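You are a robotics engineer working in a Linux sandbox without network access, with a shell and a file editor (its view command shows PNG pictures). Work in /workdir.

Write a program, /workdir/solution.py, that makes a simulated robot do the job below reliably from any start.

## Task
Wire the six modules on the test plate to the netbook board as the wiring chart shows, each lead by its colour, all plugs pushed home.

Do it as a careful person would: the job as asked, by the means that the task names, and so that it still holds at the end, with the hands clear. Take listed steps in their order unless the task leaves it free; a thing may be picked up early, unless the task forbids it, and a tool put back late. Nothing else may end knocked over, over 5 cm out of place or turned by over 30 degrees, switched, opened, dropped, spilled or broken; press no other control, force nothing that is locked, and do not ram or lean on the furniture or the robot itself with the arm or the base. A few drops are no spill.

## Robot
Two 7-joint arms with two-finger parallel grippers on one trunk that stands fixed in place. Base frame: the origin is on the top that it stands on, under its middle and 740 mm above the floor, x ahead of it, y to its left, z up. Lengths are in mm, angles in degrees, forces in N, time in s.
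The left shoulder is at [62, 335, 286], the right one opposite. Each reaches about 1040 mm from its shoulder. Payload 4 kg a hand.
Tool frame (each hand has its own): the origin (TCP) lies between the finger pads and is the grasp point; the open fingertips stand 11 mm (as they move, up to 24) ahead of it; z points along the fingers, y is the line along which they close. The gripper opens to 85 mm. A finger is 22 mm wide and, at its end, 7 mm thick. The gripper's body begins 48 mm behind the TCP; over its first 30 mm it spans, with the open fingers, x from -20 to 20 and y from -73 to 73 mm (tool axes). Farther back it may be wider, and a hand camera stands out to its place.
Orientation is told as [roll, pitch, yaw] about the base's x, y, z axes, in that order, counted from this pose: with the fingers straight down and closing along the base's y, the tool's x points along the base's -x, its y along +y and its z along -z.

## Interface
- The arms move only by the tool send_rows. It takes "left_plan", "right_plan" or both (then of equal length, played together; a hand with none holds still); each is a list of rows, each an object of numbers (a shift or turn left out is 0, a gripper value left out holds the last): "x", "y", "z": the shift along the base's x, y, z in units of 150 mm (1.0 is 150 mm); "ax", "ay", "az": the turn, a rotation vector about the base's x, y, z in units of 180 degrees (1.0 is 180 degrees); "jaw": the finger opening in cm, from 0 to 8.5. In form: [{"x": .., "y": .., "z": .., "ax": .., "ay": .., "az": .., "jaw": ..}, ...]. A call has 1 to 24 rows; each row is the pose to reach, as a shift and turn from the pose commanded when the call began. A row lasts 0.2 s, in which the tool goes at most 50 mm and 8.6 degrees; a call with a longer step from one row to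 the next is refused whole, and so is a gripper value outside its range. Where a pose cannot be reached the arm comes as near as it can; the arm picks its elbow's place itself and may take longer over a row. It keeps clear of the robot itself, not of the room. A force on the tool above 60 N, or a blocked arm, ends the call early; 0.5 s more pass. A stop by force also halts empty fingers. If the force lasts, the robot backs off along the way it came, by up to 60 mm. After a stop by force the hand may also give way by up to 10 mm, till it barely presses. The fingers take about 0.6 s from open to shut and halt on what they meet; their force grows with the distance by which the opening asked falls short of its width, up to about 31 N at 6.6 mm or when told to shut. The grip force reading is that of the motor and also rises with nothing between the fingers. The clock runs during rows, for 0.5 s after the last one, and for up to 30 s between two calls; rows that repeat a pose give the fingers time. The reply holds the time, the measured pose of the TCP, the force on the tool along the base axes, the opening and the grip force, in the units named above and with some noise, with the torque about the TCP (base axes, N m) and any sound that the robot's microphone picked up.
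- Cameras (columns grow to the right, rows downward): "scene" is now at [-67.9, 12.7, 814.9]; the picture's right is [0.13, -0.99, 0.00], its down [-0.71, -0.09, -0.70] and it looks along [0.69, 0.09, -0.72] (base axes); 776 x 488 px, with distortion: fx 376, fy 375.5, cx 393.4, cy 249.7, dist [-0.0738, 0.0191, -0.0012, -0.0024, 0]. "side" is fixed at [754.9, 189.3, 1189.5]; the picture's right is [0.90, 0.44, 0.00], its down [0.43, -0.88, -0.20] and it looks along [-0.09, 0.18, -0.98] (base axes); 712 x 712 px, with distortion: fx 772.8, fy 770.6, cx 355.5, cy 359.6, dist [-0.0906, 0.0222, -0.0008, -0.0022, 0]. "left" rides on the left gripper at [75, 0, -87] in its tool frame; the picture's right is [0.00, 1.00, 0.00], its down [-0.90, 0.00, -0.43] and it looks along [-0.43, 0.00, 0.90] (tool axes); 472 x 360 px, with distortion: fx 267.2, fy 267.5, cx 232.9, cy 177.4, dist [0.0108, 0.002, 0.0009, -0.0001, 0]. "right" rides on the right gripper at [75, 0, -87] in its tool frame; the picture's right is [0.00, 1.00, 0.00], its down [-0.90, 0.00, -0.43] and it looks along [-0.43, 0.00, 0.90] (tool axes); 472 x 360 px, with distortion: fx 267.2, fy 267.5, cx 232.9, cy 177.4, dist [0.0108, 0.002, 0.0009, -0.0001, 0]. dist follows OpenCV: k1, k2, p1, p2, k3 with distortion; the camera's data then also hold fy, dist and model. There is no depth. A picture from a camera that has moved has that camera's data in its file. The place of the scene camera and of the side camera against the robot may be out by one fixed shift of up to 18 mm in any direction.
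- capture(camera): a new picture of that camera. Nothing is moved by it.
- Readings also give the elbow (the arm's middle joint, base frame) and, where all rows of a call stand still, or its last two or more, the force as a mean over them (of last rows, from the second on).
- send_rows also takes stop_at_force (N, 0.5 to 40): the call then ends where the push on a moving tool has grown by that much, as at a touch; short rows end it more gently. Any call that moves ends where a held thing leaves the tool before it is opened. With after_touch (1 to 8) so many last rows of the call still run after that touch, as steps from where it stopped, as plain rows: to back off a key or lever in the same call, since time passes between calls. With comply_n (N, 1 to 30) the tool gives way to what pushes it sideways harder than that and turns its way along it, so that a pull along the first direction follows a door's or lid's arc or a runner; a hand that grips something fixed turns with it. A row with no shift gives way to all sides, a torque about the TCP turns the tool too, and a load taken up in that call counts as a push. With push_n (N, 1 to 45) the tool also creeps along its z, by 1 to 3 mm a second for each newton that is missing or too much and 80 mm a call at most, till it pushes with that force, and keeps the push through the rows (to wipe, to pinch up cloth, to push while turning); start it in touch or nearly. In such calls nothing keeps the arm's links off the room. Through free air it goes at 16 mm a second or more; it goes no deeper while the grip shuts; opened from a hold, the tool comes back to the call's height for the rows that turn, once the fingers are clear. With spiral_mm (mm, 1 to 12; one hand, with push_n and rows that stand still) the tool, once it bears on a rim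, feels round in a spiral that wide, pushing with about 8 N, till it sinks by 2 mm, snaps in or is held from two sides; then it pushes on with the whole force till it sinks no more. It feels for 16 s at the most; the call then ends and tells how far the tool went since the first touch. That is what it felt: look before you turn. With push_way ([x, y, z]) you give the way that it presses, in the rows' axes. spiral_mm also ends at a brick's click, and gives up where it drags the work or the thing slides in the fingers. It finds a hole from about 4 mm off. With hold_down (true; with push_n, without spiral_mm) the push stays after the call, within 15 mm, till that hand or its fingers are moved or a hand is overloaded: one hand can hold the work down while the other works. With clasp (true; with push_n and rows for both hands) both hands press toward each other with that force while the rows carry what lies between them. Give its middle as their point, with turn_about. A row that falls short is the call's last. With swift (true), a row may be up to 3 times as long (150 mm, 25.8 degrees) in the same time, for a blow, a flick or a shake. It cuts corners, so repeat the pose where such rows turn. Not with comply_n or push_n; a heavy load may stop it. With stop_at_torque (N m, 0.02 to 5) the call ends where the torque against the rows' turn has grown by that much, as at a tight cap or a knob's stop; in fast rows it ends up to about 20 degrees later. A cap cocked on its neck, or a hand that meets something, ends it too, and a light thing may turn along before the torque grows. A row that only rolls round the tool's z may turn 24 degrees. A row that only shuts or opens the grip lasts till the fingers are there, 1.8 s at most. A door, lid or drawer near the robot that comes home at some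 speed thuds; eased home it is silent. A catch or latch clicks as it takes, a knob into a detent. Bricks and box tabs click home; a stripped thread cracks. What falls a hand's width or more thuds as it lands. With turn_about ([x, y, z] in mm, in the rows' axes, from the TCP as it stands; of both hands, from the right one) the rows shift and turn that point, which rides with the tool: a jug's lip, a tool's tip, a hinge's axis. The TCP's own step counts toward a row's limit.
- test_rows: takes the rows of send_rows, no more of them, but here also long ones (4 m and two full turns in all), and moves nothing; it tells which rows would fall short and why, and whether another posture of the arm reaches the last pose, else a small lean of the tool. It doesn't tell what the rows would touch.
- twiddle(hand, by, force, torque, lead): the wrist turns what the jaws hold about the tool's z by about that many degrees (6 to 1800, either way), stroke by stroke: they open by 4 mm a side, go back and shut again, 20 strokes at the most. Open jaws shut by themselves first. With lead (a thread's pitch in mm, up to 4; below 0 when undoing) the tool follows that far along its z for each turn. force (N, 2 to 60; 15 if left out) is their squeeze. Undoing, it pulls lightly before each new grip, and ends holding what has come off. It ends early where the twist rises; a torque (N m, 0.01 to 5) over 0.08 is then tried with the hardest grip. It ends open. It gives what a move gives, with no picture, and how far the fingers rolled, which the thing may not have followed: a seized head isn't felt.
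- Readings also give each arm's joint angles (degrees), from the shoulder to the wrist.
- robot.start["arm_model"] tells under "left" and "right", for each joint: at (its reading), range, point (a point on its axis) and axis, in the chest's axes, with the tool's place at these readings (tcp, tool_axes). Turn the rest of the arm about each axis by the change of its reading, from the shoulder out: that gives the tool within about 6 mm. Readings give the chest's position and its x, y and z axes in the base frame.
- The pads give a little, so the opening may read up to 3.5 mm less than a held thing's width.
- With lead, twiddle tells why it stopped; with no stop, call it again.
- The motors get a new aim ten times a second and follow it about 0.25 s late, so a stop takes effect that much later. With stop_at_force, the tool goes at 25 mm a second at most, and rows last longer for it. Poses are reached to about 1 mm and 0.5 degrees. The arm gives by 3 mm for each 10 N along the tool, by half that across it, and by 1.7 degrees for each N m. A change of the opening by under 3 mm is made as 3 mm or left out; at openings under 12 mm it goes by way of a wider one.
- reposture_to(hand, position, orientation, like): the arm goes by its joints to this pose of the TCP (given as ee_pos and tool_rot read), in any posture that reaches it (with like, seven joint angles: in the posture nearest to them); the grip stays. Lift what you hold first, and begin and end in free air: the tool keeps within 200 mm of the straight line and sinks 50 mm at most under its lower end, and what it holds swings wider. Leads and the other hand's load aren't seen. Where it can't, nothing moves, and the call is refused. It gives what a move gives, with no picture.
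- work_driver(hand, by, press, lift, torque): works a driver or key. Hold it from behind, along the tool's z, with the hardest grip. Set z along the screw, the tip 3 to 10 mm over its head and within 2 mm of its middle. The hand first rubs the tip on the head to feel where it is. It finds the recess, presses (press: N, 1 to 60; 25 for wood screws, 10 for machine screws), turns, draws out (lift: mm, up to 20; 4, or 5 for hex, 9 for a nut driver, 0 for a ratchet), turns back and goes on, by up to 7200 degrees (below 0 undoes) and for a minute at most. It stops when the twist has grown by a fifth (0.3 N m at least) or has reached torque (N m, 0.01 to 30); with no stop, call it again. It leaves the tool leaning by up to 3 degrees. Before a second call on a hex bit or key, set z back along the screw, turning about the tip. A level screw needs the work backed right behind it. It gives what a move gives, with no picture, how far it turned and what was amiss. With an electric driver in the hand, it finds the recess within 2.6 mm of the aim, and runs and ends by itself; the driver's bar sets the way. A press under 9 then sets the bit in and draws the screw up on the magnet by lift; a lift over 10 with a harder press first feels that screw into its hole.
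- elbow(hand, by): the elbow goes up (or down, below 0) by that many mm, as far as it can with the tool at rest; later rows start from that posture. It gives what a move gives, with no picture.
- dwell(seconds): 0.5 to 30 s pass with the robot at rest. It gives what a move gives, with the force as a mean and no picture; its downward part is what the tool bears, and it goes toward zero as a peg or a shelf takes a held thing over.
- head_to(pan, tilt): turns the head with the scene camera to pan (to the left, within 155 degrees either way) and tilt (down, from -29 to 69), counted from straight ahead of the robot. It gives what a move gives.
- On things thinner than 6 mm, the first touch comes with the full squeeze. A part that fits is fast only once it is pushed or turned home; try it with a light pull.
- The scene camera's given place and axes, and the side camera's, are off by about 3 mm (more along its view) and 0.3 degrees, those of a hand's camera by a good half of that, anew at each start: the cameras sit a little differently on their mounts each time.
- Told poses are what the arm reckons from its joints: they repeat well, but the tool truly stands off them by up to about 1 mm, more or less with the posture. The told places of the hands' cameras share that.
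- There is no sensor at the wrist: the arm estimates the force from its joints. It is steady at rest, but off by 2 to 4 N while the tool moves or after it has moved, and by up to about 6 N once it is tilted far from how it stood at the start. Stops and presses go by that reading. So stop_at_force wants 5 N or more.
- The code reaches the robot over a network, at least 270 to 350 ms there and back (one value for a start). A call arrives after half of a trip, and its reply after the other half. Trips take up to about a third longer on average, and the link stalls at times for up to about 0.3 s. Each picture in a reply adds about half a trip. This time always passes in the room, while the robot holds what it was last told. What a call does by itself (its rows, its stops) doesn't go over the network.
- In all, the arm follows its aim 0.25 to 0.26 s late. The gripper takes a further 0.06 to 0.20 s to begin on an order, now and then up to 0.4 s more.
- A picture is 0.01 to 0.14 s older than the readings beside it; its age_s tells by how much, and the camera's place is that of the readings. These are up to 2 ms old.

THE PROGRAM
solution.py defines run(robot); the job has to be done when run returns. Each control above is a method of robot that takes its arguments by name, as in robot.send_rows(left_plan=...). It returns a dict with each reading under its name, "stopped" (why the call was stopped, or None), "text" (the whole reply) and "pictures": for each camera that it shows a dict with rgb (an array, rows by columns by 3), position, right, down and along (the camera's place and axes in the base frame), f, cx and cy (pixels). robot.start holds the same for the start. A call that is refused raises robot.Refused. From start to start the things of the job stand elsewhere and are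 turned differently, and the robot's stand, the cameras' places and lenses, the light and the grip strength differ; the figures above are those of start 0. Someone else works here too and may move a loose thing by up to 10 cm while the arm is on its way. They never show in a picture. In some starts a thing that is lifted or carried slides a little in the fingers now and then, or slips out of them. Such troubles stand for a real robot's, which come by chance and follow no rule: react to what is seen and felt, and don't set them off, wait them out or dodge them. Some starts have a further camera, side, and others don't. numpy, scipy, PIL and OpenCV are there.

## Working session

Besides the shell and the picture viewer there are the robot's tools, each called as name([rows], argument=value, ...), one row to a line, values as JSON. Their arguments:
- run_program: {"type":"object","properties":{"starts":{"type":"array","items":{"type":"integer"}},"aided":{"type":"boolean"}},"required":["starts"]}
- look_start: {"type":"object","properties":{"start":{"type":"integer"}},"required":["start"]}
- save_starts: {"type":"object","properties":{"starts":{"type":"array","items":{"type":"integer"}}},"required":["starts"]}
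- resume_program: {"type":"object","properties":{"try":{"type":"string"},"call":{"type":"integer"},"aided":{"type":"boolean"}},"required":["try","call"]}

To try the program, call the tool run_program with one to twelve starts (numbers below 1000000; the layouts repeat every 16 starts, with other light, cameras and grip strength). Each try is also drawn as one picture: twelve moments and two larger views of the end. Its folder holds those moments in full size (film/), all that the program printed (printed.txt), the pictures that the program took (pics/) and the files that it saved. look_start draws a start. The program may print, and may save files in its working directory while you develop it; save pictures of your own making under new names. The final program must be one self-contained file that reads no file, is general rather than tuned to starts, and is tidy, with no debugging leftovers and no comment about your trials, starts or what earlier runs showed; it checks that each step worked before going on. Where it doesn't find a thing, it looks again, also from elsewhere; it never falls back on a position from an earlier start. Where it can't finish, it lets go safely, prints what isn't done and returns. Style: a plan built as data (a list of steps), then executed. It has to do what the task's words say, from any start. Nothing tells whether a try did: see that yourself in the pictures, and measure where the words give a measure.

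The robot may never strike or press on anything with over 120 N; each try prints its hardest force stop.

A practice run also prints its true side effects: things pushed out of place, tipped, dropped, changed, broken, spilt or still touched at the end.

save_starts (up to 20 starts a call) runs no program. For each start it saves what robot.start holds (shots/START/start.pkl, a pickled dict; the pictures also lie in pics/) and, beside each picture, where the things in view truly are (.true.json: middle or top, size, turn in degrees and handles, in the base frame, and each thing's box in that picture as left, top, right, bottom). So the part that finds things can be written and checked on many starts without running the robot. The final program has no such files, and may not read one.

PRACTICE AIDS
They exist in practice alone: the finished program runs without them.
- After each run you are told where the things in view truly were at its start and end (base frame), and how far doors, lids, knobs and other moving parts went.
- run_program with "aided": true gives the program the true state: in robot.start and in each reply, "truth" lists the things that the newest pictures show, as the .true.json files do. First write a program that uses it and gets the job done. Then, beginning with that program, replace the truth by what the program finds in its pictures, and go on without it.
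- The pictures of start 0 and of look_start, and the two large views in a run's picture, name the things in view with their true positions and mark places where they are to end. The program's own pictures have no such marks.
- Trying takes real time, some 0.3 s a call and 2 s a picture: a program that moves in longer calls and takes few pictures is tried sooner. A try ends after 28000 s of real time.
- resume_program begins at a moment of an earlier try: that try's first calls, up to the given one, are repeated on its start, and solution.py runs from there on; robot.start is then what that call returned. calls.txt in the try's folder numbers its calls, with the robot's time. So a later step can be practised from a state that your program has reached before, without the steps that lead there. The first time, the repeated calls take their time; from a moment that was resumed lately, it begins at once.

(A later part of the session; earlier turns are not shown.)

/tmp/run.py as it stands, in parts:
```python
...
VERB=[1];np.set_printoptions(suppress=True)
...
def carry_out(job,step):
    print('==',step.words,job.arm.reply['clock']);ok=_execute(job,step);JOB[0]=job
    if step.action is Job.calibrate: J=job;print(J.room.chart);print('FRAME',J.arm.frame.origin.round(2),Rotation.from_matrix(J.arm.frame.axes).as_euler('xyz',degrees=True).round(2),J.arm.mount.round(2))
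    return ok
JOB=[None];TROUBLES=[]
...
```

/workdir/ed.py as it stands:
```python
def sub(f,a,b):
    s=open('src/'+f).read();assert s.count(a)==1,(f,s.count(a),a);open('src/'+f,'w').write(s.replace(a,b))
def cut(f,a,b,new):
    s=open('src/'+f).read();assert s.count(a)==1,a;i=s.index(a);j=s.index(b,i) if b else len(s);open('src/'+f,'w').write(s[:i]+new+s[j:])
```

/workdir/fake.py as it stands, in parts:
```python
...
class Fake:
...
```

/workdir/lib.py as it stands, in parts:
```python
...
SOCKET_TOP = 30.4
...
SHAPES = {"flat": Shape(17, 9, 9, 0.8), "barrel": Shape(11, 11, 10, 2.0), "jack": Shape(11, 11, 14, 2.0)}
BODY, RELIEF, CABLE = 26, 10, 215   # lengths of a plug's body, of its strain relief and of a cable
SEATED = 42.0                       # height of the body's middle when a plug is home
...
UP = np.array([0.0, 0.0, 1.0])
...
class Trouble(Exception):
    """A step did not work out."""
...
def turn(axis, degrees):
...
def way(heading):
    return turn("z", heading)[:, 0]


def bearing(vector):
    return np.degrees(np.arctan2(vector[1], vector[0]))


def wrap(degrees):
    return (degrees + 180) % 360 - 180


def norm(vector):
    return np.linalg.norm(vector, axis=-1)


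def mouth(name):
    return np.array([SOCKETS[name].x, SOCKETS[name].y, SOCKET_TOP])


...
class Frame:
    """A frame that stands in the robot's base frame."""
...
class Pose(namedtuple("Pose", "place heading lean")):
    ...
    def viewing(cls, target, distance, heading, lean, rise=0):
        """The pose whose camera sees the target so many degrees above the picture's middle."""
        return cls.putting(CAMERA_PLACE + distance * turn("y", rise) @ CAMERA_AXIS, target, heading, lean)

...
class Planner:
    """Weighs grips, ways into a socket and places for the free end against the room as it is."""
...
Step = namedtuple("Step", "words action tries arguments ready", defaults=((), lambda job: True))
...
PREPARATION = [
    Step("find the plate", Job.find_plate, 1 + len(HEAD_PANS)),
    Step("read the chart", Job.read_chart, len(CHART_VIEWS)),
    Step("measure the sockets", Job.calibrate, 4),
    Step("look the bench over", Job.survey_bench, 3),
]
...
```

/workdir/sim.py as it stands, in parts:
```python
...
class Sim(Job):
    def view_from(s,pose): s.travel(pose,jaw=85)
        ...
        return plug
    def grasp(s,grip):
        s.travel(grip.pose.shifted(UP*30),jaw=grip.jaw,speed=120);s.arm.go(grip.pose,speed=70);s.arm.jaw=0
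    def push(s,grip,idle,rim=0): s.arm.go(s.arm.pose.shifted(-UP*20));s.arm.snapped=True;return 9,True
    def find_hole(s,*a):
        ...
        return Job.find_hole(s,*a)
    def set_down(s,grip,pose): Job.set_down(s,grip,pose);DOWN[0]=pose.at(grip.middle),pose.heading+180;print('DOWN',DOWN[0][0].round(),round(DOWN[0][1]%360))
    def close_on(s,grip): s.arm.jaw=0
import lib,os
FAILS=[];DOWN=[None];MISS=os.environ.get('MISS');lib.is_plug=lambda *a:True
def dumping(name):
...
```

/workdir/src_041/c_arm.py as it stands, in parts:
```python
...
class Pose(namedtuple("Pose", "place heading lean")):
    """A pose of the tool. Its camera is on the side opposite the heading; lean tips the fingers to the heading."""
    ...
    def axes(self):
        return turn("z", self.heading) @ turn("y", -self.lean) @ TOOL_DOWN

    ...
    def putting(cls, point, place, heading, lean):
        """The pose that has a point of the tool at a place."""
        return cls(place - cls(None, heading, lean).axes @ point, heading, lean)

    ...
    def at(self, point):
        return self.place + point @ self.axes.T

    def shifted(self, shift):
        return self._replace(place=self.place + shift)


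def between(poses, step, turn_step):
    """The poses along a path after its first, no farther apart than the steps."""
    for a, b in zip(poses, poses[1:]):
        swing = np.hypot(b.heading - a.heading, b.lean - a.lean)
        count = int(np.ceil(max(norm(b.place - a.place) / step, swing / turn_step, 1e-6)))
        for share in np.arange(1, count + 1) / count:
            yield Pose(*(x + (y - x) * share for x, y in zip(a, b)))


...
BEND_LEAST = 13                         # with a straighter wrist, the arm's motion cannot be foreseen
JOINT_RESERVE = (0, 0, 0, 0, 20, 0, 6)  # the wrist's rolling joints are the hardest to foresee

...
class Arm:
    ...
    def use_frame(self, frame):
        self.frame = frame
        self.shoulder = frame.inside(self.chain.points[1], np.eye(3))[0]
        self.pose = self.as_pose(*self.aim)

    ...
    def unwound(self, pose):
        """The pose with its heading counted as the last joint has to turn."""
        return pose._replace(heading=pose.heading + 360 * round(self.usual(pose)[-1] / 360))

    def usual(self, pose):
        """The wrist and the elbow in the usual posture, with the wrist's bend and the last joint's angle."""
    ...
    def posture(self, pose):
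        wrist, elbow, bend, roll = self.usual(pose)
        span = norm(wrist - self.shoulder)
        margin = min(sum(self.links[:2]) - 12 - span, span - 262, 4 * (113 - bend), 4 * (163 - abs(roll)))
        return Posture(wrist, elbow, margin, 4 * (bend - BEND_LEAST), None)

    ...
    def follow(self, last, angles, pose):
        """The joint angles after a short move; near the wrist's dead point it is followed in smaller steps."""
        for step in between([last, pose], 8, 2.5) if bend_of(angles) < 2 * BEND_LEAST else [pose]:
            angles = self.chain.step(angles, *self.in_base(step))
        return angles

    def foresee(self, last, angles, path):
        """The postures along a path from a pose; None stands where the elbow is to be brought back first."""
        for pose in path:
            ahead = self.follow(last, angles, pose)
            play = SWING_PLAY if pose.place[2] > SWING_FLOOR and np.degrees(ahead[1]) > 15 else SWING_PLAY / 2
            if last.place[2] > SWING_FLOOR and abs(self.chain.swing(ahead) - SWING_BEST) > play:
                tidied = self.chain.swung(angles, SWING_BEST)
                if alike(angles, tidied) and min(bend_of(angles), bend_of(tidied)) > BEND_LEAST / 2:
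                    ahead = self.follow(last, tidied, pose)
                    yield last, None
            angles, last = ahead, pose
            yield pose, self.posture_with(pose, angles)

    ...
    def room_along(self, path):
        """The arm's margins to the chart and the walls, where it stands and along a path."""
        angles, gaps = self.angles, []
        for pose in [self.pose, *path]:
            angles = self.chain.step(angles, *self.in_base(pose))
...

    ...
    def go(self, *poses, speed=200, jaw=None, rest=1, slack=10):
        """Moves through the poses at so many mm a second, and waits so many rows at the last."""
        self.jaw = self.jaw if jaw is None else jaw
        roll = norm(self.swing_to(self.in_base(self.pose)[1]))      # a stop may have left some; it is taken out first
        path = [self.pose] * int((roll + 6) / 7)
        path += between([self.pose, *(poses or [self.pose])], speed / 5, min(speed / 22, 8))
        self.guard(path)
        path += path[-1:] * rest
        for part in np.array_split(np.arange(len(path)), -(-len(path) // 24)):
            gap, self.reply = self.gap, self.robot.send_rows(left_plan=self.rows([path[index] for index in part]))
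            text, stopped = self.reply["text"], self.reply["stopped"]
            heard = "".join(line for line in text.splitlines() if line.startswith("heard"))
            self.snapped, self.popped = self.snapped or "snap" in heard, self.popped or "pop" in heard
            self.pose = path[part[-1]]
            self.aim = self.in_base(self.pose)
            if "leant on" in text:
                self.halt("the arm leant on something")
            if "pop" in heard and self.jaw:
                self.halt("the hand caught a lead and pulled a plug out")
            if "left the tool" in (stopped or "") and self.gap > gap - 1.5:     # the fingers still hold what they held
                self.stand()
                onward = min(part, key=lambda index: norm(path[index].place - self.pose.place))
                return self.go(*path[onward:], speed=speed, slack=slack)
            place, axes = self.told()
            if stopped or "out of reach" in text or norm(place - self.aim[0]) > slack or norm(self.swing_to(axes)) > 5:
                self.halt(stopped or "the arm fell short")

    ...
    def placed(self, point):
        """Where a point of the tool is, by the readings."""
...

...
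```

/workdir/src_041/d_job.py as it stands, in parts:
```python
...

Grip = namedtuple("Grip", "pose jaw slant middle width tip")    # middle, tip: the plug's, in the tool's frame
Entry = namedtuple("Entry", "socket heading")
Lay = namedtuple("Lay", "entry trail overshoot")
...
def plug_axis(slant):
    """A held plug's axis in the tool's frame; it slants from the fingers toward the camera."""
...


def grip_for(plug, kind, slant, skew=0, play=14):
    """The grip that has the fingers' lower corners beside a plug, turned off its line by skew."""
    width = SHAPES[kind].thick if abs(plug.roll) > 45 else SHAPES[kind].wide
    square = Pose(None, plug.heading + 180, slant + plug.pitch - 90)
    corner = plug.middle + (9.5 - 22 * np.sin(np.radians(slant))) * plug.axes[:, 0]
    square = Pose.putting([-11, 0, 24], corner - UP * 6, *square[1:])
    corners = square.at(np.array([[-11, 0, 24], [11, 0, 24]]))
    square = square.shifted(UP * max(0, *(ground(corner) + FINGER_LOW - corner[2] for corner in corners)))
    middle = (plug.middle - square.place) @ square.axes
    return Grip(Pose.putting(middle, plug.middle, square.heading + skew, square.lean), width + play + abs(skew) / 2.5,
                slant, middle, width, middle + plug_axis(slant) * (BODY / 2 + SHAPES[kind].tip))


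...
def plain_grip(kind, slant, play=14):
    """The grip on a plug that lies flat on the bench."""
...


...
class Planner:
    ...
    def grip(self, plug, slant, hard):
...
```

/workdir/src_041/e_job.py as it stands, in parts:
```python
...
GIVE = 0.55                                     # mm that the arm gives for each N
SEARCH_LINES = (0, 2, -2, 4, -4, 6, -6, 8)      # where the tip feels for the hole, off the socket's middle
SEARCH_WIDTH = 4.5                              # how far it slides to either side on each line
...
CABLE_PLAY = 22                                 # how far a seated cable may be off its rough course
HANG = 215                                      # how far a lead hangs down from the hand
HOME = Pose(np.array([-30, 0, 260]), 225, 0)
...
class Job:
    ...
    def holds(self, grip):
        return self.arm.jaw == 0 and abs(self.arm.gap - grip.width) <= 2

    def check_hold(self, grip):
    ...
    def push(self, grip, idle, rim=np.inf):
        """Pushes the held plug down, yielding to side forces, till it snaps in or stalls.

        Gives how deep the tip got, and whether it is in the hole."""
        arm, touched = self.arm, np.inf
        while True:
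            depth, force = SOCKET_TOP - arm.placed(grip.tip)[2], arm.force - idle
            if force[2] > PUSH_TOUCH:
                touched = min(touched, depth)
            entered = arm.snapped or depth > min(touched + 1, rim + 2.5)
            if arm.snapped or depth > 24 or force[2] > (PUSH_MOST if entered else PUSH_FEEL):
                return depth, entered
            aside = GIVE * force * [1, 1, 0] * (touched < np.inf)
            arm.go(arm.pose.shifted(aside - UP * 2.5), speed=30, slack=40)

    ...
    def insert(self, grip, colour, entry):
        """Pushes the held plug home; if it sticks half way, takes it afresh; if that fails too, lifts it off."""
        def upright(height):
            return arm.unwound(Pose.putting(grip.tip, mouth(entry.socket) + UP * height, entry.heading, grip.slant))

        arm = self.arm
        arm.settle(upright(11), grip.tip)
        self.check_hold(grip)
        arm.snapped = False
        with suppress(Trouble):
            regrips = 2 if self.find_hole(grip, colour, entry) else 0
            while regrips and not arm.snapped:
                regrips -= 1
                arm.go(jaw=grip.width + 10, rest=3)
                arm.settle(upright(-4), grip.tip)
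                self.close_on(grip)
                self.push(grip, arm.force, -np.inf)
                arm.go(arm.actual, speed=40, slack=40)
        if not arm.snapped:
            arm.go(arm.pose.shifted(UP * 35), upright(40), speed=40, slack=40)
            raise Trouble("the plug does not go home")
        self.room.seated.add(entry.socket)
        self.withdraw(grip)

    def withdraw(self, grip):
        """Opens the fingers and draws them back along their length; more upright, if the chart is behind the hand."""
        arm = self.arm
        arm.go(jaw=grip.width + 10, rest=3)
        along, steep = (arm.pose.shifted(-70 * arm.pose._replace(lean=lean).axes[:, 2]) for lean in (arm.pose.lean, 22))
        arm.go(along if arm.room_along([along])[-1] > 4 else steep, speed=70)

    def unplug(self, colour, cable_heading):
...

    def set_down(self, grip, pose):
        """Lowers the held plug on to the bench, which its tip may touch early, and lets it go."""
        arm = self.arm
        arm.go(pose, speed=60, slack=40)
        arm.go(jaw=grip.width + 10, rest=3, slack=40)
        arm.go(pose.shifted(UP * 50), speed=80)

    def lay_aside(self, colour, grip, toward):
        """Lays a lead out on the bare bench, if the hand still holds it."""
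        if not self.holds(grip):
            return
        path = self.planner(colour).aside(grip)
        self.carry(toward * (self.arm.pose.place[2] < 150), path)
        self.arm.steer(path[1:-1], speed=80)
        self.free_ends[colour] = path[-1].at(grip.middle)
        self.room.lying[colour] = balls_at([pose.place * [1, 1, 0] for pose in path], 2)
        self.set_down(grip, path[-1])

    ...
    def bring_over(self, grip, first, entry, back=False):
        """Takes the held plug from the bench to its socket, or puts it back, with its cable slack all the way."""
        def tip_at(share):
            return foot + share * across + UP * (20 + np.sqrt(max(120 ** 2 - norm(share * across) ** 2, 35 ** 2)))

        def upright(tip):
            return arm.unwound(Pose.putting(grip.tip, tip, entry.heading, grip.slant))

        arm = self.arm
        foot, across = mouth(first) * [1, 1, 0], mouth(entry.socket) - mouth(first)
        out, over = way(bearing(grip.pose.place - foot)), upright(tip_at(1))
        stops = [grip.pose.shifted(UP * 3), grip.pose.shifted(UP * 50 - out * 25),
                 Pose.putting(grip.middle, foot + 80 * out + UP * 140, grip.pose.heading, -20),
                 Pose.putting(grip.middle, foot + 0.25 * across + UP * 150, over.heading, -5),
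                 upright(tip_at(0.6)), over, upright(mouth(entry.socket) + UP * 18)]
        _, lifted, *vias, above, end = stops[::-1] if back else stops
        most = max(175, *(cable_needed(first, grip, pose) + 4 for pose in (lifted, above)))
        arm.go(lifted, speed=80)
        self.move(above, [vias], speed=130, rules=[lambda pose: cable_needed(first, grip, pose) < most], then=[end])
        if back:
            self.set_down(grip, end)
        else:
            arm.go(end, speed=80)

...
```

```bash
cd /workdir && python3 - <<'EOF'
from ed import *
c,d,e='src/c_arm.py','src/d_job.py','src/e_job.py'
sub(c,'''def between(poses, step, turn_step):
    """The poses along a path after its first, no farther apart than the steps."""
    for a, b in zip(poses, poses[1:]):
        swing = np.hypot(b.heading - a.heading, b.lean - a.lean)
        count = int(np.ceil(max(norm(b.place - a.place) / step, swing / turn_step, 1e-6)))
        for share in np.arange(1, count + 1) / count:
            yield Pose(*(x + (y - x) * share for x, y in zip(a, b)))
''','''def divided(a, b, count):
    """The poses after one on the way to another, in at least so many steps."""
    count = max(int(np.ceil(count)), 1)
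    return [Pose(*(x + (y - x) * share for x, y in zip(a, b))) for share in np.arange(1, count + 1) / count]


def between(poses, step, turn_step):
    """The poses along a path after its first, no farther apart than the steps."""
    for a, b in zip(poses, poses[1:]):
        swing = np.hypot(b.heading - a.heading, b.lean - a.lean)
        yield from divided(a, b, max(norm(b.place - a.place) / step, swing / turn_step))
''')
sub(c,'''JOINT_RESERVE = (0, 0, 0, 0, 20, 0, 6)''','''JOINT_STEP = 8                          # how far a joint may turn in a row, for the same reason
JOINT_RESERVE = (0, 0, 0, 0, 20, 0, 6)''')
sub(c,'''    def foresee(self, last, angles, path):''','''    def paced(self, path):
        """A path with more poses where a joint has to turn fast."""
        last, angles = self.pose, self.angles
        for pose in path:
            ahead = self.follow(last, angles, pose)
            yield from divided(last, pose, min(np.degrees(abs(ahead - angles)).max() / JOINT_STEP, 10))
            last, angles = pose, ahead

    def foresee(self, last, angles, path):''')
sub(c,"path += between([self.pose, *(poses or [self.pose])], speed / 5, min(speed / 22, 8))","path += self.paced(between([self.pose, *(poses or [self.pose])], speed / 5, min(speed / 22, 8)))")
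sub(e,"SEARCH_LINES = (0, 2, -2, 4, -4, 6, -6, 8)      #","SEARCH_LINES = (0, 2, 4, 6, -2, 8)              #")
sub(e,'''        return self.arm.jaw == 0 and abs(self.arm.gap - grip.width) <= 2
''','''        """Whether the shut fingers stand as far apart as the plug is wide; a square one may be held by its edges."""
        widest = grip.width * (np.sqrt(2) if grip.width == SHAPES["jack"].wide else 1)
        return self.arm.jaw == 0 and grip.width - 2 <= self.arm.gap <= widest + 2
''')
sub(e,'''        arm, touched = self.arm, np.inf
        while True:
            depth, force = SOCKET_TOP - arm.placed(grip.tip)[2], arm.force - idle
''','''        arm, touched, start = self.arm, np.inf, self.arm.placed(grip.tip)
        while True:
            tip, force = arm.placed(grip.tip), arm.force - idle
            depth, too_deep = SOCKET_TOP - tip[2], arm.placed(grip.middle)[2] < SEATED - 7
            if norm((tip - start)[:2]) > 6.5 and not arm.snapped:
                raise Trouble("the plug slides off the socket")
''')
sub(e,"if arm.snapped or depth > 24 or force[2]","if arm.snapped or too_deep or force[2]")
sub(e,'''                arm.go(jaw=grip.width + 10, rest=3)
                arm.settle''','''                arm.go(jaw=arm.gap + 10, rest=3)
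                arm.settle''')
sub(e,'''more upright, if the chart is behind the hand."""
        arm = self.arm
        arm.go(jaw=grip.width + 10, rest=3)
''','''more upright, if there is no room for that."""
        arm = self.arm
        arm.go(jaw=arm.gap + 10, rest=3)
''')
sub(e,"arm.go(along if arm.room_along([along])[-1] > 4 else steep, speed=70)","arm.go(along if min(arm.room_along([along])[-1], arm.posture(along).margin + 12) > 4 else steep, speed=70)")
sub(e,"self.withdraw(grip)","self.withdraw()");sub(e,"def withdraw(self, grip):","def withdraw(self):")
sub(e,"arm.go(jaw=grip.width + 10, rest=3, slack=40)","arm.go(jaw=arm.gap + 10, rest=3, slack=40)")
sub(e,"def set_down(self, grip, pose):","def set_down(self, pose):");sub(e,"self.set_down(grip, path[-1])","self.set_down(path[-1])");sub(e,"self.set_down(grip, end)","self.set_down(end)")
cut(e,'''        """Takes the held plug from the bench to its socket''','''        _, lifted, *vias''','''        """Takes the held plug from the bench to its socket, or puts it back, with its cable slack all the way.

        Between sockets that are near each other the cable hangs low. If the first socket has to come beside the hand,
        the plug goes round it then, so that the cable does not get under the tip."""
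        def upright(offset, rise):
            height = 20 + rise + np.sqrt(max(120 ** 2 - norm(offset) ** 2, 35 ** 2))
            return arm.unwound(Pose.putting(grip.tip, foot + offset + UP * height, entry.heading, grip.slant))

        arm = self.arm
        foot, across = mouth(first) * [1, 1, 0], mouth(entry.socket) - mouth(first)
        end = arm.unwound(Pose.putting(grip.tip, mouth(entry.socket) + UP * 18, entry.heading, grip.slant))
        out = bearing(grip.pose.place - foot)
        orbit = wrap(bearing(across) - out)
        passing, rise = [0.25 * across, 0.6 * across], 0
        if norm(across) < ORBIT and 45 < abs(orbit + grip.pose.heading - end.heading) < 135:
            passing, rise = [ORBIT * way(out + share * orbit) for share in (0.5, 0.8)], 22
        stops = [grip.pose.shifted(UP * 3), grip.pose.shifted(UP * 50 - 25 * way(out)),
                 Pose.putting(grip.middle, foot + 80 * way(out) + UP * 140, grip.pose.heading, -20),
                 Pose.putting(grip.middle, foot + passing[0] + UP * 150, end.heading, -5),
                 upright(passing[1], rise), upright(across, rise), end]
''')
sub(e,"HANG = 215 ","ORBIT = 95                                      # how far off a plug is taken round the other end of its lead\nHANG = 215 ")
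sub('sim.py',"def set_down(s,grip,pose): Job.set_down(s,grip,pose);DOWN[0]=pose.at(grip.middle),","def set_down(s,pose): Job.set_down(s,pose);DOWN[0]=pose.at(GRIP[0].middle),")
sub('sim.py',"    def grasp(s,grip):\n","    def grasp(s,grip):\n        GRIP[0]=grip\n")
sub('sim.py',"FAILS=[];","GRIP=[0];FAILS=[];")
EOF
cat ed.py; sed -n '/def bring_over/,/def effort/p' src/e_job.py; cat fake.py | head -60
```

```text
def sub(f,a,b):
    s=open('src/'+f).read();assert s.count(a)==1,(f,s.count(a),a);open('src/'+f,'w').write(s.replace(a,b))
def cut(f,a,b,new):
    s=open('src/'+f).read();assert s.count(a)==1,a;i=s.index(a);j=s.index(b,i) if b else len(s);open('src/'+f,'w').write(s[:i]+new+s[j:])
    def bring_over(self, grip, first, entry, back=False):
        """Takes the held plug from the bench to its socket, or puts it back, with its cable slack all the way."""
        def tip_at(share):
            return foot + share * across + UP * (20 + np.sqrt(max(120 ** 2 - norm(share * across) ** 2, 35 ** 2)))

        def upright(tip):
            return arm.unwound(Pose.putting(grip.tip, tip, entry.heading, grip.slant))

        arm = self.arm
        foot, across = mouth(first) * [1, 1, 0], mouth(entry.socket) - mouth(first)
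        out, over = way(bearing(grip.pose.place - foot)), upright(tip_at(1))
        stops = [grip.pose.shifted(UP * 3), grip.pose.shifted(UP * 50 - out * 25),
                 Pose.putting(grip.middle, foot + 80 * out + UP * 140, grip.pose.heading, -20),
                 Pose.putting(grip.middle, foot + 0.25 * across + UP * 150, over.heading, -5),
                 upright(tip_at(0.6)), over, upright(mouth(entry.socket) + UP * 18)]
        _, lifted, *vias, above, end = stops[::-1] if back else stops
        most = max(175, *(cable_needed(first, grip, pose) + 4 for pose in (lifted, above)))
        arm.go(lifted, speed=80)
        self.move(above, [vias], speed=130, rules=[lambda pose: cable_needed(first, grip, pose) < most], then=[end])
        if back:
            self.set_down(grip, end)
        else:
            arm.go(end, speed=80)

    def effort(self, colour, after=()):
# offline kinematic stand-in for route tests
from lib import *
import pickle
class Fake:
    class Refused(Exception): pass
    def __init__(s,n):
        s.start=pickle.load(open(f'shots/{n}/start.pkl','rb'));s.c=Chain(s.start);s.q=np.radians(s.start['left_joint angles']);s.t=0;s.rng=np.random.default_rng()
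        a=Rotation.from_euler('xyz',s.start['left_tool_rot'],degrees=True)
        s.p=np.array(s.start['left_ee_pos'],float);s.R=a.as_matrix()@TOOL_DOWN;s.log=[]
    def test_rows(s,**k): return {'text':'ok'}
    def rep(s):
        p,R,P,_=s.c.forward(s.q)
        if norm(p-s.p)>6 or Rotation.from_matrix(R@s.R.T).magnitude()>.06: s.p,s.R=p,R
        return {'left_ee_pos':s.p,'left_tool_rot':Rotation.from_matrix(s.R@TOOL_DOWN).as_euler('xyz',degrees=True),'left_joint angles':np.degrees(s.q),'left_elbow':P[3],'stopped':None,'text':'','clock':round(s.t,1),'left_wrist_force':[0,0,0],'left_finger_gap':85}
    def send_rows(s,left_plan,**k):
        p0,R0=s.p,s.R
        for r in left_plan:
            pl,Rl=s.p,s.R
            s.p=p0+150*np.array([r['x'],r['y'],r['z']]);s.R=Rotation.from_rotvec(180*np.array([r['ax'],r['ay'],r['az']]),degrees=True).as_matrix()@R0
            Rm=Rotation.from_rotvec(Rotation.from_matrix(s.R@Rl.T).as_rotvec()/2).as_matrix()@Rl;s.q=s.c.step(s.c.step(s.q+s.rng.normal(0,.004,7),(s.p+pl)/2,Rm),s.p,s.R);s.log.append((s.q,s.c.forward(s.q)[2][3]));s.t+=.2
        s.t+=.8
        return s.rep()
    def elbow(s,**k):
        for i in range(200):
            tcp,tool,P,A=s.c.forward(s.q);J=np.hstack([np.cross(A,tcp-P)/300,A]).T;n=np.linalg.svd(J)[2][-1]
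            g=np.cross(A[:3],P[3]-P[:3])[:,2]@n[:3];s.q=s.c.step(s.q+n*np.clip(g*.001,-.02,.02),s.p,s.R)
        return s.rep()
    def reposture_to(s,like,**k):
        if like[5]*s.q[5]<0 and abs(like[5])<20: raise s.Refused('no way there')
        print('      dev',norm(s.c.forward((s.q+np.radians(like))/2)[0]-s.c.forward(s.q)[0]).round(),'at z',s.p[2].round());s.q=np.radians(like);return s.rep()Traceback (most recent call last):
  File "<stdin>", line 3, in <module>
  File "/workdir/ed.py", line 2, in sub
    s=open('src/'+f).read();assert s.count(a)==1,(f,s.count(a),a);open('src/'+f,'w').write(s.replace(a,b))
      ~~~~^^^^^^^^^^
FileNotFoundError: [Errno 2] No such file or directory: 'src/src/c_arm.py'
```

```bash
cd /workdir && python3 - <<'EOF'
from ed import *
c,d,e='c_arm.py','d_job.py','e_job.py'
sub(c,'''def between(poses, step, turn_step):
    """The poses along a path after its first, no farther apart than the steps."""
    for a, b in zip(poses, poses[1:]):
        swing = np.hypot(b.heading - a.heading, b.lean - a.lean)
        count = int(np.ceil(max(norm(b.place - a.place) / step, swing / turn_step, 1e-6)))
        for share in np.arange(1, count + 1) / count:
            yield Pose(*(x + (y - x) * share for x, y in zip(a, b)))
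''','''def divided(a, b, count):
    """The poses after one on the way to another, in at least so many steps."""
    count = max(int(np.ceil(count)), 1)
    return [Pose(*(x + (y - x) * share for x, y in zip(a, b))) for share in np.arange(1, count + 1) / count]


def between(poses, step, turn_step):
    """The poses along a path after its first, no farther apart than the steps."""
    for a, b in zip(poses, poses[1:]):
        swing = np.hypot(b.heading - a.heading, b.lean - a.lean)
        yield from divided(a, b, max(norm(b.place - a.place) / step, swing / turn_step))
''')
sub(c,'''JOINT_RESERVE = (0, 0, 0, 0, 20, 0, 6)''','''JOINT_STEP = 8                          # nor can it where a joint turns farther than this in one row
JOINT_RESERVE = (0, 0, 0, 0, 20, 0, 6)''')
sub(c,'''    def foresee(self, last, angles, path):''','''    def paced(self, path):
        """A path with more poses where a joint has to turn fast."""
        last, angles = self.pose, self.angles
        for pose in path:
            ahead = self.follow(last, angles, pose)
            yield from divided(last, pose, min(np.degrees(abs(ahead - angles)).max() / JOINT_STEP, 10))
            last, angles = pose, ahead

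    def foresee(self, last, angles, path):''')
sub(c,"path += between([self.pose, *(poses or [self.pose])], speed / 5, min(speed / 22, 8))","path += self.paced(between([self.pose, *(poses or [self.pose])], speed / 5, min(speed / 22, 8)))")
sub(e,"SEARCH_LINES = (0, 2, -2, 4, -4, 6, -6, 8)      #","SEARCH_LINES = (0, 2, 4, 6, -2, 8)              #")
sub(d,'''Grip = namedtuple("Grip", "pose jaw slant middle width tip")    # middle, tip: the plug's, in the tool's frame
''','''Grip = namedtuple("Grip", "pose jaw slant middle tip width kind")   # middle, tip: the plug's, in the tool's frame
''')
sub(d,"slant, middle, width, middle + plug_axis(slant) * (BODY / 2 + SHAPES[kind].tip))","slant, middle, middle + plug_axis(slant) * (BODY / 2 + SHAPES[kind].tip), width, kind)")
sub(e,'''        return self.arm.jaw == 0 and abs(self.arm.gap - grip.width) <= 2
''','''        """Whether the shut fingers stand as far apart as the plug is wide; a square one may be held by its edges."""
        widest = grip.width * (1 if grip.kind == "flat" else np.sqrt(2))
        return self.arm.jaw == 0 and grip.width - 2 <= self.arm.gap <= widest + 2
''')
sub(e,'''        arm, touched = self.arm, np.inf
        while True:
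            depth, force = SOCKET_TOP - arm.placed(grip.tip)[2], arm.force - idle
''','''        arm, touched, start = self.arm, np.inf, self.arm.placed(grip.tip)
        while True:
            tip, force = arm.placed(grip.tip), arm.force - idle
            depth, too_deep = SOCKET_TOP - tip[2], arm.placed(grip.middle)[2] < SEATED - 7
            if norm((tip - start)[:2]) > 6.5 and not arm.snapped:
                raise Trouble("the plug slides off the socket")
''')
sub(e,"if arm.snapped or depth > 24 or force[2]","if arm.snapped or too_deep or force[2]")
sub(e,'''                arm.go(jaw=grip.width + 10, rest=3)
                arm.settle''','''                arm.go(jaw=arm.gap + 10, rest=3)
                arm.settle''')
sub(e,'''more upright, if the chart is behind the hand."""
        arm = self.arm
        arm.go(jaw=grip.width + 10, rest=3)
''','''more upright, if there is no room for that."""
        arm = self.arm
        arm.go(jaw=arm.gap + 10, rest=3)
''')
sub(e,"arm.go(along if arm.room_along([along])[-1] > 4 else steep, speed=70)","arm.go(along if arm.room_along([along])[-1] > 4 and arm.posture(along).margin > -8 else steep, speed=70)")
sub(e,"self.withdraw(grip)","self.withdraw()");sub(e,"def withdraw(self, grip):","def withdraw(self):")
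sub(e,"arm.go(jaw=grip.width + 10, rest=3, slack=40)","arm.go(jaw=arm.gap + 10, rest=3, slack=40)")
sub(e,"def set_down(self, grip, pose):","def set_down(self, pose):");sub(e,"self.set_down(grip, path[-1])","self.set_down(path[-1])");sub(e,"self.set_down(grip, end)","self.set_down(end)")
cut(e,'''        """Takes the held plug from the bench to its socket''','''        _, lifted, *vias''','''        """Takes the held plug from the bench to its socket, or puts it back, with its cable slack all the way.

        Between sockets that are near each other the cable hangs low. If the first socket has to come beside the hand,
        the plug goes round it then, so that the cable does not get under the tip."""
        def upright(offset, rise):
            height = 20 + rise + np.sqrt(max(120 ** 2 - norm(offset) ** 2, 35 ** 2))
            return arm.unwound(Pose.putting(grip.tip, foot + offset + UP * height, entry.heading, grip.slant))

        arm = self.arm
        foot, across = mouth(first) * [1, 1, 0], mouth(entry.socket) - mouth(first)
        end = arm.unwound(Pose.putting(grip.tip, mouth(entry.socket) + UP * 18, entry.heading, grip.slant))
        out = bearing(grip.pose.place - foot)
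        orbit = wrap(bearing(across) - out)
        passing, rise = [0.25 * across, 0.6 * across], 0
        if norm(across) < ORBIT and 45 < abs(orbit + grip.pose.heading - end.heading) < 135:
            passing, rise = [ORBIT * way(out + share * orbit) for share in (0.5, 0.8)], 22
        stops = [grip.pose.shifted(UP * 3), grip.pose.shifted(UP * 50 - 25 * way(out)),
                 Pose.putting(grip.middle, foot + 80 * way(out) + UP * 140, grip.pose.heading, -20),
                 Pose.putting(grip.middle, foot + passing[0] + UP * 150, end.heading, -5),
                 upright(passing[1], rise), upright(across, rise), end]
''')
sub(e,"HANG = 215 ","ORBIT = 95                                      # how far off a plug is taken round the other end of its lead\nHANG = 215 ")
S='../sim.py'
sub(S,"def set_down(s,grip,pose): Job.set_down(s,grip,pose);DOWN[0]=pose.at(grip.middle),","def set_down(s,pose): Job.set_down(s,pose);DOWN[0]=pose.at(GRIP[0].middle),")
sub(S,"    def grasp(s,grip):\n","    def grasp(s,grip):\n        GRIP[0]=grip\n")
sub(S,"FAILS=[];","GRIP=[0];FAILS=[];")
EOF
./build.sh /dev/null; python3 lint.py; python3 - <<'EOF'
from fake import *
r=Fake(11);J=Job(r);arm=J.arm;arm.use_frame(Frame((624.49,394.13,-.2),turn('z',45.06)))
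for sl in (32,38,44,50):
    g=plain_grip('flat',sl);p=arm.unwound(Pose.putting(g.tip,mouth('C')-UP*9,90,sl))
    print(sl,[round(arm.posture(q).margin) for q in (p,p.shifted(-70*p.axes[:,2]),p.shifted(-70*p._replace(lean=22).axes[:,2]))],[round(arm.usual(q)[2]) for q in (p,p.shifted(-70*p.axes[:,2]),p.shifted(-70*p._replace(lean=22).axes[:,2]))])
EOF
```

```text
1857 lines; over 120: 0 over 130: 0
32 [44, 9, 17] [92, 107, 104]
38 [23, -52, -13] [101, 126, 116]
44 [2, -64, -66] [112, 129, 130]
50 [-59, -75, -78] [128, 132, 133]
```

```bash
cd /workdir && python3 - <<'EOF'
from ed import *
e='e_job.py'
sub(e,'''        along, steep = (arm.pose.shifted(-70 * arm.pose._replace(lean=lean).axes[:, 2]) for lean in (arm.pose.lean, 22))
        arm.go(along if arm.room_along([along])[-1] > 4 and arm.posture(along).margin > -8 else steep, speed=70)
''','''        back = arm.pose.shifted(-70 * arm.pose.axes[:, 2])
        if arm.room_along([back])[-1] < 4 or arm.posture(back).margin < 0:
            back = arm.pose._replace(lean=arm.pose.lean - 8).shifted(-70 * arm.pose._replace(lean=22).axes[:, 2])
        arm.go(back, speed=70)
''')
EOF
cat > e12.py <<'EOF'
import os
_tr=Planner.trails
def trails(self,grip):
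    o=list(_tr(self,grip))
    if self.colour=='green': o=[(c,l) for c,l in o if l and l.entry.socket=='SPEAKER' and 185<=l.trail<=215] or o
    return o
Planner.trails=trails
def main(robot):
    VERB[0]=0
    J=Job(robot);JOB[0]=J
    for step in PREPARATION: carry_out(J,step)
    carry_out(J,Step('wire blue',Job.wire,3,('blue',)))
    J.room.seated|=set("D F CAMERA DRIVE".split())
    carry_out(J,Step('wire green',Job.wire,2,('green',)))
    for h,l in ((270,15),(90,10)):
        J.view_from(Pose.viewing(mouth('E')+[-25,20,10],220,h,l,10))
    pickle.dump((robot.start['arm_model'],robot.start['chest position'],REC),open('rec.pkl','wb'))
EOF
cat dev.py e12.py > /tmp/run.py; ./build.sh /tmp/run.py; OMP_NUM_THREADS=1 python3 smoke.py 12 | tail -8; (OMP_NUM_THREADS=1 timeout 500 python3 sim.py 5 11 & OMP_NUM_THREADS=1 timeout 500 python3 sim.py 5 2; wait)
```

```text
      dev 5.0 at z 248.0
== wire blue 34.8
      dev 4.0 at z 217.0
      dev 4.0 at z 217.0
      dev 4.0 at z 197.0
      dev 4.0 at z 197.0

['log.txt']
11 ok 513s cpu 188 ['bwogry'] q6min 9 q5max 141 sw -22..58 lax [] 
2 ok 495s cpu 192 ['obwgry'] q6min 16 q5max 148 sw -5..53 lax [] 
```

run_program(starts=[43,18,28,29,31,17,22,19], aided=true)

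```text
start 43: the program ran to its end; ended at 419 s after 210 calls; force stops 0; side effects: none; picture: runs/045_start43/film.png
truly, at the start (base frame, mm): white lead middle [821.0, 557.0, 2.0]; white plug middle [913.0, 463.0, 5.0], turned 45.0 degrees; white plug middle [729.0, 651.0, 5.0], turned 45.0 degrees; green lead middle [388.0, 273.0, 2.0]; green plug middle [463.0, 162.0, 6.0], turned 34.0 degrees; green plug middle [312.0, 384.0, 6.0], turned 34.0 degrees; blue lead middle [766.0, 550.0, 2.0]; blue plug middle [859.0, 457.0, 5.0], turned 45.0 degrees; blue plug middle [673.0, 642.0, 5.0], turned 45.0 degrees; yellow lead middle [454.0, 289.0, 2.0]; yellow plug middle [546.0, 195.0, 6.0], turned 45.0 degrees; yellow plug middle [361.0, 382.0, 6.0], turned 44.0 degrees; orange lead middle [460.0, 209.0, 2.0]; orange plug middle [543.0, 106.0, 5.0], turned 39.0 degrees; orange plug middle [377.0, 310.0, 5.0], turned 39.0 degrees; red lead middle [827.0, 600.0, 2.0]
truly, at the end (base frame, mm): white lead middle [821.0, 557.0, 2.0]; white plug middle [913.0, 463.0, 5.0], turned 45.0 degrees; white plug middle [729.0, 651.0, 5.0], turned 45.0 degrees; green lead middle [605.0, 337.0, 59.0]; green plug middle [643.0, 330.0, 35.0], turned 15.0 degrees; green plug middle [554.0, 323.0, 35.0], turned 0.0 degrees; blue lead middle [596.0, 304.0, 61.0]; blue plug middle [602.0, 371.0, 38.0], turned 46.0 degrees; blue plug middle [605.0, 272.0, 38.0], turned 44.0 degrees; yellow lead middle [454.0, 289.0, 2.0]; yellow plug middle [546.0, 195.0, 6.0], turned 45.0 degrees; yellow plug middle [361.0, 382.0, 6.0], turned 44.0 degrees; orange lead middle [457.0, 205.0, 2.0]; orange plug middle [543.0, 107.0, 5.0], turned 48.0 degrees; orange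 plug middle [377.0, 310.0, 5.0], turned 39.0 degrees; red lead middle [827.0, 600.0, 2.0]
NameError("name 'REC' is not defined") main < run

start 18: the program ran to its end; ended at 420 s after 213 calls; force stops 0; side effects: none; picture: runs/045_start18/film.png
truly, at the start (base frame, mm): white lead middle [817.0, 571.0, 2.0]; white plug middle [917.0, 486.0, 5.0], turned 50.0 degrees; white plug middle [716.0, 656.0, 5.0], turned 50.0 degrees; green lead middle [330.0, 245.0, 2.0]; green plug middle [423.0, 148.0, 6.0], turned 44.0 degrees; green plug middle [237.0, 341.0, 6.0], turned 43.0 degrees; blue lead middle [732.0, 568.0, 2.0]; blue plug middle [843.0, 497.0, 5.0], turned 58.0 degrees; blue plug middle [621.0, 638.0, 5.0], turned 58.0 degrees; yellow lead middle [395.0, 295.0, 2.0]; yellow plug middle [505.0, 222.0, 6.0], turned 57.0 degrees; yellow plug middle [284.0, 367.0, 6.0], turned 57.0 degrees; orange lead middle [406.0, 225.0, 2.0]; orange plug middle [514.0, 151.0, 5.0], turned 57.0 degrees; orange plug middle [303.0, 307.0, 5.0], turned 48.0 degrees; red lead middle [840.0, 633.0, 2.0]
truly, at the end (base frame, mm): white lead middle [817.0, 571.0, 2.0]; white plug middle [917.0, 486.0, 5.0], turned 50.0 degrees; white plug middle [716.0, 656.0, 5.0], turned 50.0 degrees; green lead middle [603.0, 335.0, 63.0]; green plug middle [643.0, 330.0, 35.0], turned 15.0 degrees; green plug middle [554.0, 323.0, 37.0], turned 0.0 degrees; blue lead middle [595.0, 303.0, 59.0]; blue plug middle [602.0, 371.0, 38.0], turned 46.0 degrees; blue plug middle [605.0, 272.0, 38.0], turned 45.0 degrees; yellow lead middle [395.0, 295.0, 2.0]; yellow plug middle [505.0, 222.0, 6.0], turned 57.0 degrees; yellow plug middle [284.0, 367.0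, 6.0], turned 57.0 degrees; orange lead middle [406.0, 225.0, 2.0]; orange plug middle [514.0, 150.0, 5.0], turned 57.0 degrees; orange plug middle [303.0, 307.0, 5.0], turned 48.0 degrees; red lead middle [840.0, 633.0, 2.0]
NameError("name 'REC' is not defined") main < run

start 28: the program ran to its end; ended at 368 s after 188 calls; force stops 0; side effects: none; picture: runs/045_start28/film.png
truly, at the start (base frame, mm): white lead middle [815.0, 584.0, 2.0]; white plug middle [915.0, 497.0, 5.0], turned 49.0 degrees; white plug middle [716.0, 670.0, 5.0], turned 49.0 degrees; green lead middle [382.0, 192.0, 2.0]; green plug middle [489.0, 111.0, 6.0], turned 53.0 degrees; green plug middle [275.0, 272.0, 6.0], turned 53.0 degrees; blue lead middle [770.0, 552.0, 2.0]; blue plug middle [856.0, 453.0, 5.0], turned 41.0 degrees; blue plug middle [684.0, 652.0, 5.0], turned 41.0 degrees; yellow lead middle [390.0, 312.0, 2.0]; yellow plug middle [499.0, 237.0, 6.0], turned 55.0 degrees; yellow plug middle [282.0, 387.0, 6.0], turned 55.0 degrees; orange lead middle [492.0, 218.0, 2.0]; orange plug middle [609.0, 158.0, 5.0], turned 63.0 degrees; orange plug middle [375.0, 277.0, 5.0], turned 63.0 degrees; red lead middle [863.0, 627.0, 2.0]
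truly, at the end (base frame, mm): white lead middle [815.0, 584.0, 2.0]; white plug middle [915.0, 497.0, 5.0], turned 49.0 degrees; white plug middle [716.0, 670.0, 5.0], turned 49.0 degrees; green lead middle [604.0, 335.0, 61.0]; green plug middle [643.0, 330.0, 36.0], turned 16.0 degrees; green plug middle [554.0, 323.0, 36.0], turned 1.0 degrees; blue lead middle [595.0, 302.0, 61.0]; blue plug middle [602.0, 371.0, 38.0], turned 45.0 degrees; blue plug middle [605.0, 272.0, 39.0], turned 45.0 degrees; yellow lead middle [390.0, 312.0, 2.0]; yellow plug middle [499.0, 237.0, 6.0], turned 55.0 degrees; yellow plug middle [282.0, 387.0, 6.0], turned 55.0 degrees; orange lead middle [492.0, 218.0, 2.0]; orange plug middle [609.0, 158.0, 5.0], turned 63.0 degrees; orange plug middle [375.0, 277.0, 5.0], turned 63.0 degrees; red lead middle [863.0, 627.0, 2.0]
NameError("name 'REC' is not defined") main < run

start 29: the program ran to its end; ended at 516 s after 259 calls; force stops 0; side effects: none; picture: runs/045_start29/film.png
truly, at the start (base frame, mm): white lead middle [797.0, 620.0, 2.0]; white plug middle [872.0, 511.0, 5.0], turned 35.0 degrees; white plug middle [723.0, 728.0, 5.0], turned 35.0 degrees; green lead middle [337.0, 238.0, 2.0]; green plug middle [436.0, 148.0, 6.0], turned 48.0 degrees; green plug middle [238.0, 328.0, 6.0], turned 48.0 degrees; blue lead middle [708.0, 638.0, 2.0]; blue plug middle [779.0, 527.0, 5.0], turned 33.0 degrees; blue plug middle [636.0, 748.0, 5.0], turned 33.0 degrees; yellow lead middle [399.0, 270.0, 2.0]; yellow plug middle [513.0, 203.0, 6.0], turned 60.0 degrees; yellow plug middle [285.0, 337.0, 6.0], turned 60.0 degrees; orange lead middle [419.0, 208.0, 2.0]; orange plug middle [528.0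, 134.0, 5.0], turned 56.0 degrees; orange plug middle [310.0, 282.0, 5.0], turned 56.0 degrees; red lead middle [766.0, 691.0, 2.0]
truly, at the end (base frame, mm): white lead middle [797.0, 620.0, 2.0]; white plug middle [872.0, 511.0, 5.0], turned 35.0 degrees; white plug middle [723.0, 728.0, 5.0], turned 35.0 degrees; green lead middle [604.0, 338.0, 59.0]; green plug middle [643.0, 331.0, 35.0], turned 15.0 degrees; green plug middle [554.0, 323.0, 35.0], turned 1.0 degrees; blue lead middle [594.0, 303.0, 59.0]; blue plug middle [604.0, 272.0, 38.0], turned -135.0 degrees; blue plug middle [602.0, 371.0, 38.0], turned -134.0 degrees; yellow lead middle [401.0, 273.0, 2.0]; yellow plug middle [521.0, 219.0, 6.0], turned 69.0 degrees; yellow plug middle [286.0, 336.0, 6.0], turned 60.0 degrees; orange lead middle [420.0, 210.0, 2.0]; orange plug middle [528.0, 135.0, 5.0], turned 54.0 degrees; orange plug middle [310.0, 282.0, 5.0], turned 56.0 degrees; red lead middle [766.0, 691.0, 2.0]
NameError("name 'REC' is not defined") main < run

start 31: the program ran to its end; ended at 426 s after 206 calls; force stops 0; side effects: none; picture: runs/045_start31/film.png
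truly, at the start (base frame, mm): white lead middle [800.0, 583.0, 2.0]; white plug middle [884.0, 482.0, 5.0], turned 37.0 degrees; white plug middle [721.0, 687.0, 5.0], turned 32.0 degrees; green lead middle [387.0, 228.0, 2.0]; green plug middle [482.0, 134.0, 6.0], turned 42.0 degrees; green plug middle [289.0, 319.0, 6.0], turned 44.0 degrees; blue lead middle [737.0, 544.0, 2.0]; blue plug middle [840.0, 462.0, 5.0], turned 52.0 degrees; blue plug middle [633.0, 625.0, 5.0], turned 52.0 degrees; yellow lead middle [447.0, 280.0, 2.0]; yellow plug middle [527.0, 176.0, 6.0], turned 38.0 degrees; yellow plug middle [366.0, 383.0, 6.0], turned 38.0 degrees; orange lead middle [429.0, 182.0, 4.0]; orange plug middle [509.0, 78.0, 5.0], turned 39.0 degrees; orange plug middle [350.0, 287.0, 5.0], turned 37.0 degrees; red lead middle [801.0, 636.0, 3.0]
truly, at the end (base frame, mm): white lead middle [800.0, 583.0, 2.0]; white plug middle [884.0, 482.0, 5.0], turned 37.0 degrees; white plug middle [721.0, 687.0, 5.0], turned 32.0 degrees; green lead middle [615.0, 345.0, 74.0]; green plug middle [643.0, 330.0, 37.0], turned 14.0 degrees; green plug middle [554.0, 323.0, 36.0], turned 46.0 degrees; blue lead middle [623.0, 320.0, 55.0]; blue plug middle [605.0, 273.0, 38.0], turned -135.0 degrees; blue plug middle [602.0, 371.0, 38.0], turned 43.0 degrees; yellow lead middle [440.0, 277.0, 2.0]; yellow plug middle [531.0, 182.0, 6.0], turned 50.0 degrees; yellow plug middle [365.0, 384.0, 6.0], turned 32.0 degrees; orange lead middle [430.0, 189.0, 2.0]; orange plug middle [507.0, 82.0, 5.0], turned 34.0 degrees; orange plug middle [348.0, 291.0, 5.0], turned 40.0 degrees; red lead middle [801.0, 636.0, 3.0]
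NameError("name 'REC' is not defined") main < run

start 17: the program ran to its end; ended at 419 s after 199 calls; force stops 0; side effects: none; picture: runs/045_start17/film.png
truly, at the start (base frame, mm): white lead middle [830.0, 602.0, 2.0]; white plug middle [899.0, 490.0, 5.0], turned 32.0 degrees; white plug middle [760.0, 714.0, 5.0], turned 32.0 degrees; green lead middle [368.0, 246.0, 2.0]; green plug middle [470.0, 159.0, 6.0], turned 50.0 degrees; green plug middle [265.0, 332.0, 6.0], turned 50.0 degrees; blue lead middle [774.0, 559.0, 2.0]; blue plug middle [868.0, 467.0, 5.0], turned 46.0 degrees; blue plug middle [680.0, 650.0, 5.0], turned 46.0 degrees; yellow lead middle [489.0, 249.0, 2.0]; yellow plug middle [578.0, 152.0, 6.0], turned 43.0 degrees; yellow plug middle [399.0, 346.0, 6.0], turned 43.0 degrees; orange lead middle [406.0, 256.0, 2.0]; orange plug middle [505.0, 169.0, 5.0], turned 49.0 degrees; orange plug middle [306.0, 342.0, 5.0], turned 49.0 degrees; red lead middle [730.0, 660.0, 2.0]
truly, at the end (base frame, mm): white lead middle [830.0, 602.0, 2.0]; white plug middle [899.0, 490.0, 5.0], turned 32.0 degrees; white plug middle [760.0, 714.0, 5.0], turned 32.0 degrees; green lead middle [592.0, 306.0, 69.0]; green plug middle [643.0, 330.0, 35.0], turned 15.0 degrees; green plug middle [554.0, 323.0, 35.0], turned -30.0 degrees; blue lead middle [608.0, 306.0, 56.0]; blue plug middle [601.0, 371.0, 39.0], turned -135.0 degrees; blue plug middle [605.0, 272.0, 38.0], turned 44.0 degrees; yellow lead middle [489.0, 249.0, 2.0]; yellow plug middle [578.0, 152.0, 6.0], turned 43.0 degrees; yellow plug middle [399.0, 346.0, 6.0], turned 43.0 degrees; orange lead middle [406.0, 256.0, 2.0]; orange plug middle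 [505.0, 169.0, 5.0], turned 49.0 degrees; orange plug middle [306.0, 342.0, 5.0], turned 49.0 degrees; red lead middle [730.0, 660.0, 2.0]
NameError("name 'REC' is not defined") main < run

start 22: the program ran to its end; ended at 442 s after 227 calls; force stops 0; side effects: none; picture: runs/045_start22/film.png
truly, at the start (base frame, mm): white lead middle [797.0, 629.0, 2.0]; white plug middle [879.0, 526.0, 5.0], turned 39.0 degrees; white plug middle [714.0, 731.0, 5.0], turned 39.0 degrees; green lead middle [396.0, 159.0, 2.0]; green plug middle [485.0, 58.0, 6.0], turned 42.0 degrees; green plug middle [307.0, 259.0, 6.0], turned 42.0 degrees; blue lead middle [706.0, 618.0, 2.0]; blue plug middle [815.0, 544.0, 5.0], turned 56.0 degrees; blue plug middle [597.0, 691.0, 5.0], turned 56.0 degrees; yellow lead middle [495.0, 232.0, 2.0]; yellow plug middle [596.0, 148.0, 6.0], turned 50.0 degrees; yellow plug middle [394.0, 316.0, 6.0], turned 50.0 degrees; orange lead middle [458.0, 197.0, 2.0]; orange plug middle [550.0, 103.0, 5.0], turned 45.0 degrees; orange plug middle [366.0, 290.0, 5.0], turned 44.0 degrees; red lead middle [841.0, 649.0, 2.0]
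truly, at the end (base frame, mm): white lead middle [797.0, 629.0, 2.0]; white plug middle [879.0, 526.0, 5.0], turned 39.0 degrees; white plug middle [714.0, 731.0, 5.0], turned 39.0 degrees; green lead middle [604.0, 340.0, 61.0]; green plug middle [643.0, 330.0, 36.0], turned 15.0 degrees; green plug middle [554.0, 323.0, 35.0], turned 1.0 degrees; blue lead middle [593.0, 305.0, 56.0]; blue plug middle [602.0, 371.0, 38.0], turned 45.0 degrees; blue plug middle [604.0, 272.0, 38.0], turned 45.0 degrees; yellow lead middle [495.0, 232.0, 2.0]; yellow plug middle [596.0, 148.0, 6.0], turned 50.0 degrees; yellow plug middle [394.0, 316.0, 6.0], turned 50.0 degrees; orange lead middle [456.0, 195.0, 2.0]; orange plug middle [550.0, 102.0, 5.0], turned 49.0 degrees; orange plug middle [366.0, 290.0, 5.0], turned 44.0 degrees; red lead middle [841.0, 649.0, 2.0]
NameError("name 'REC' is not defined") main < run

start 19: the program ran to its end; ended at 462 s after 232 calls; force stops 0; side effects: none; picture: runs/045_start19/film.png
truly, at the start (base frame, mm): white lead middle [801.0, 580.0, 2.0]; white plug middle [895.0, 488.0, 5.0], turned 46.0 degrees; white plug middle [707.0, 672.0, 5.0], turned 46.0 degrees; green lead middle [383.0, 184.0, 2.0]; green plug middle [474.0, 86.0, 6.0], turned 43.0 degrees; green plug middle [292.0, 282.0, 6.0], turned 43.0 degrees; blue lead middle [710.0, 602.0, 2.0]; blue plug middle [796.0, 502.0, 5.0], turned 41.0 degrees; blue plug middle [624.0, 701.0, 5.0], turned 41.0 degrees; yellow lead middle [433.0, 273.0, 3.0]; yellow plug middle [527.0, 180.0, 6.0], turned 45.0 degrees; yellow plug middle [339.0, 365.0, 6.0], turned 45.0 degrees; orange lead middle [470.0, 225.0, 2.0]; orange plug middle [581.0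, 154.0, 5.0], turned 58.0 degrees; orange plug middle [359.0, 295.0, 5.0], turned 58.0 degrees; red lead middle [849.0, 651.0, 2.0]
truly, at the end (base frame, mm): white lead middle [801.0, 580.0, 2.0]; white plug middle [895.0, 488.0, 5.0], turned 46.0 degrees; white plug middle [707.0, 672.0, 5.0], turned 46.0 degrees; green lead middle [609.0, 348.0, 69.0]; green plug middle [643.0, 330.0, 35.0], turned 16.0 degrees; green plug middle [554.0, 323.0, 35.0], turned 31.0 degrees; blue lead middle [596.0, 304.0, 61.0]; blue plug middle [605.0, 272.0, 38.0], turned -135.0 degrees; blue plug middle [602.0, 371.0, 38.0], turned -134.0 degrees; yellow lead middle [427.0, 272.0, 4.0]; yellow plug middle [526.0, 184.0, 6.0], turned 54.0 degrees; yellow plug middle [336.0, 367.0, 6.0], turned 45.0 degrees; orange lead middle [475.0, 231.0, 2.0]; orange plug middle [581.0, 153.0, 5.0], turned 50.0 degrees; orange plug middle [360.0, 295.0, 5.0], turned 65.0 degrees; red lead middle [849.0, 651.0, 2.0]
NameError("name 'REC' is not defined") main < run
```

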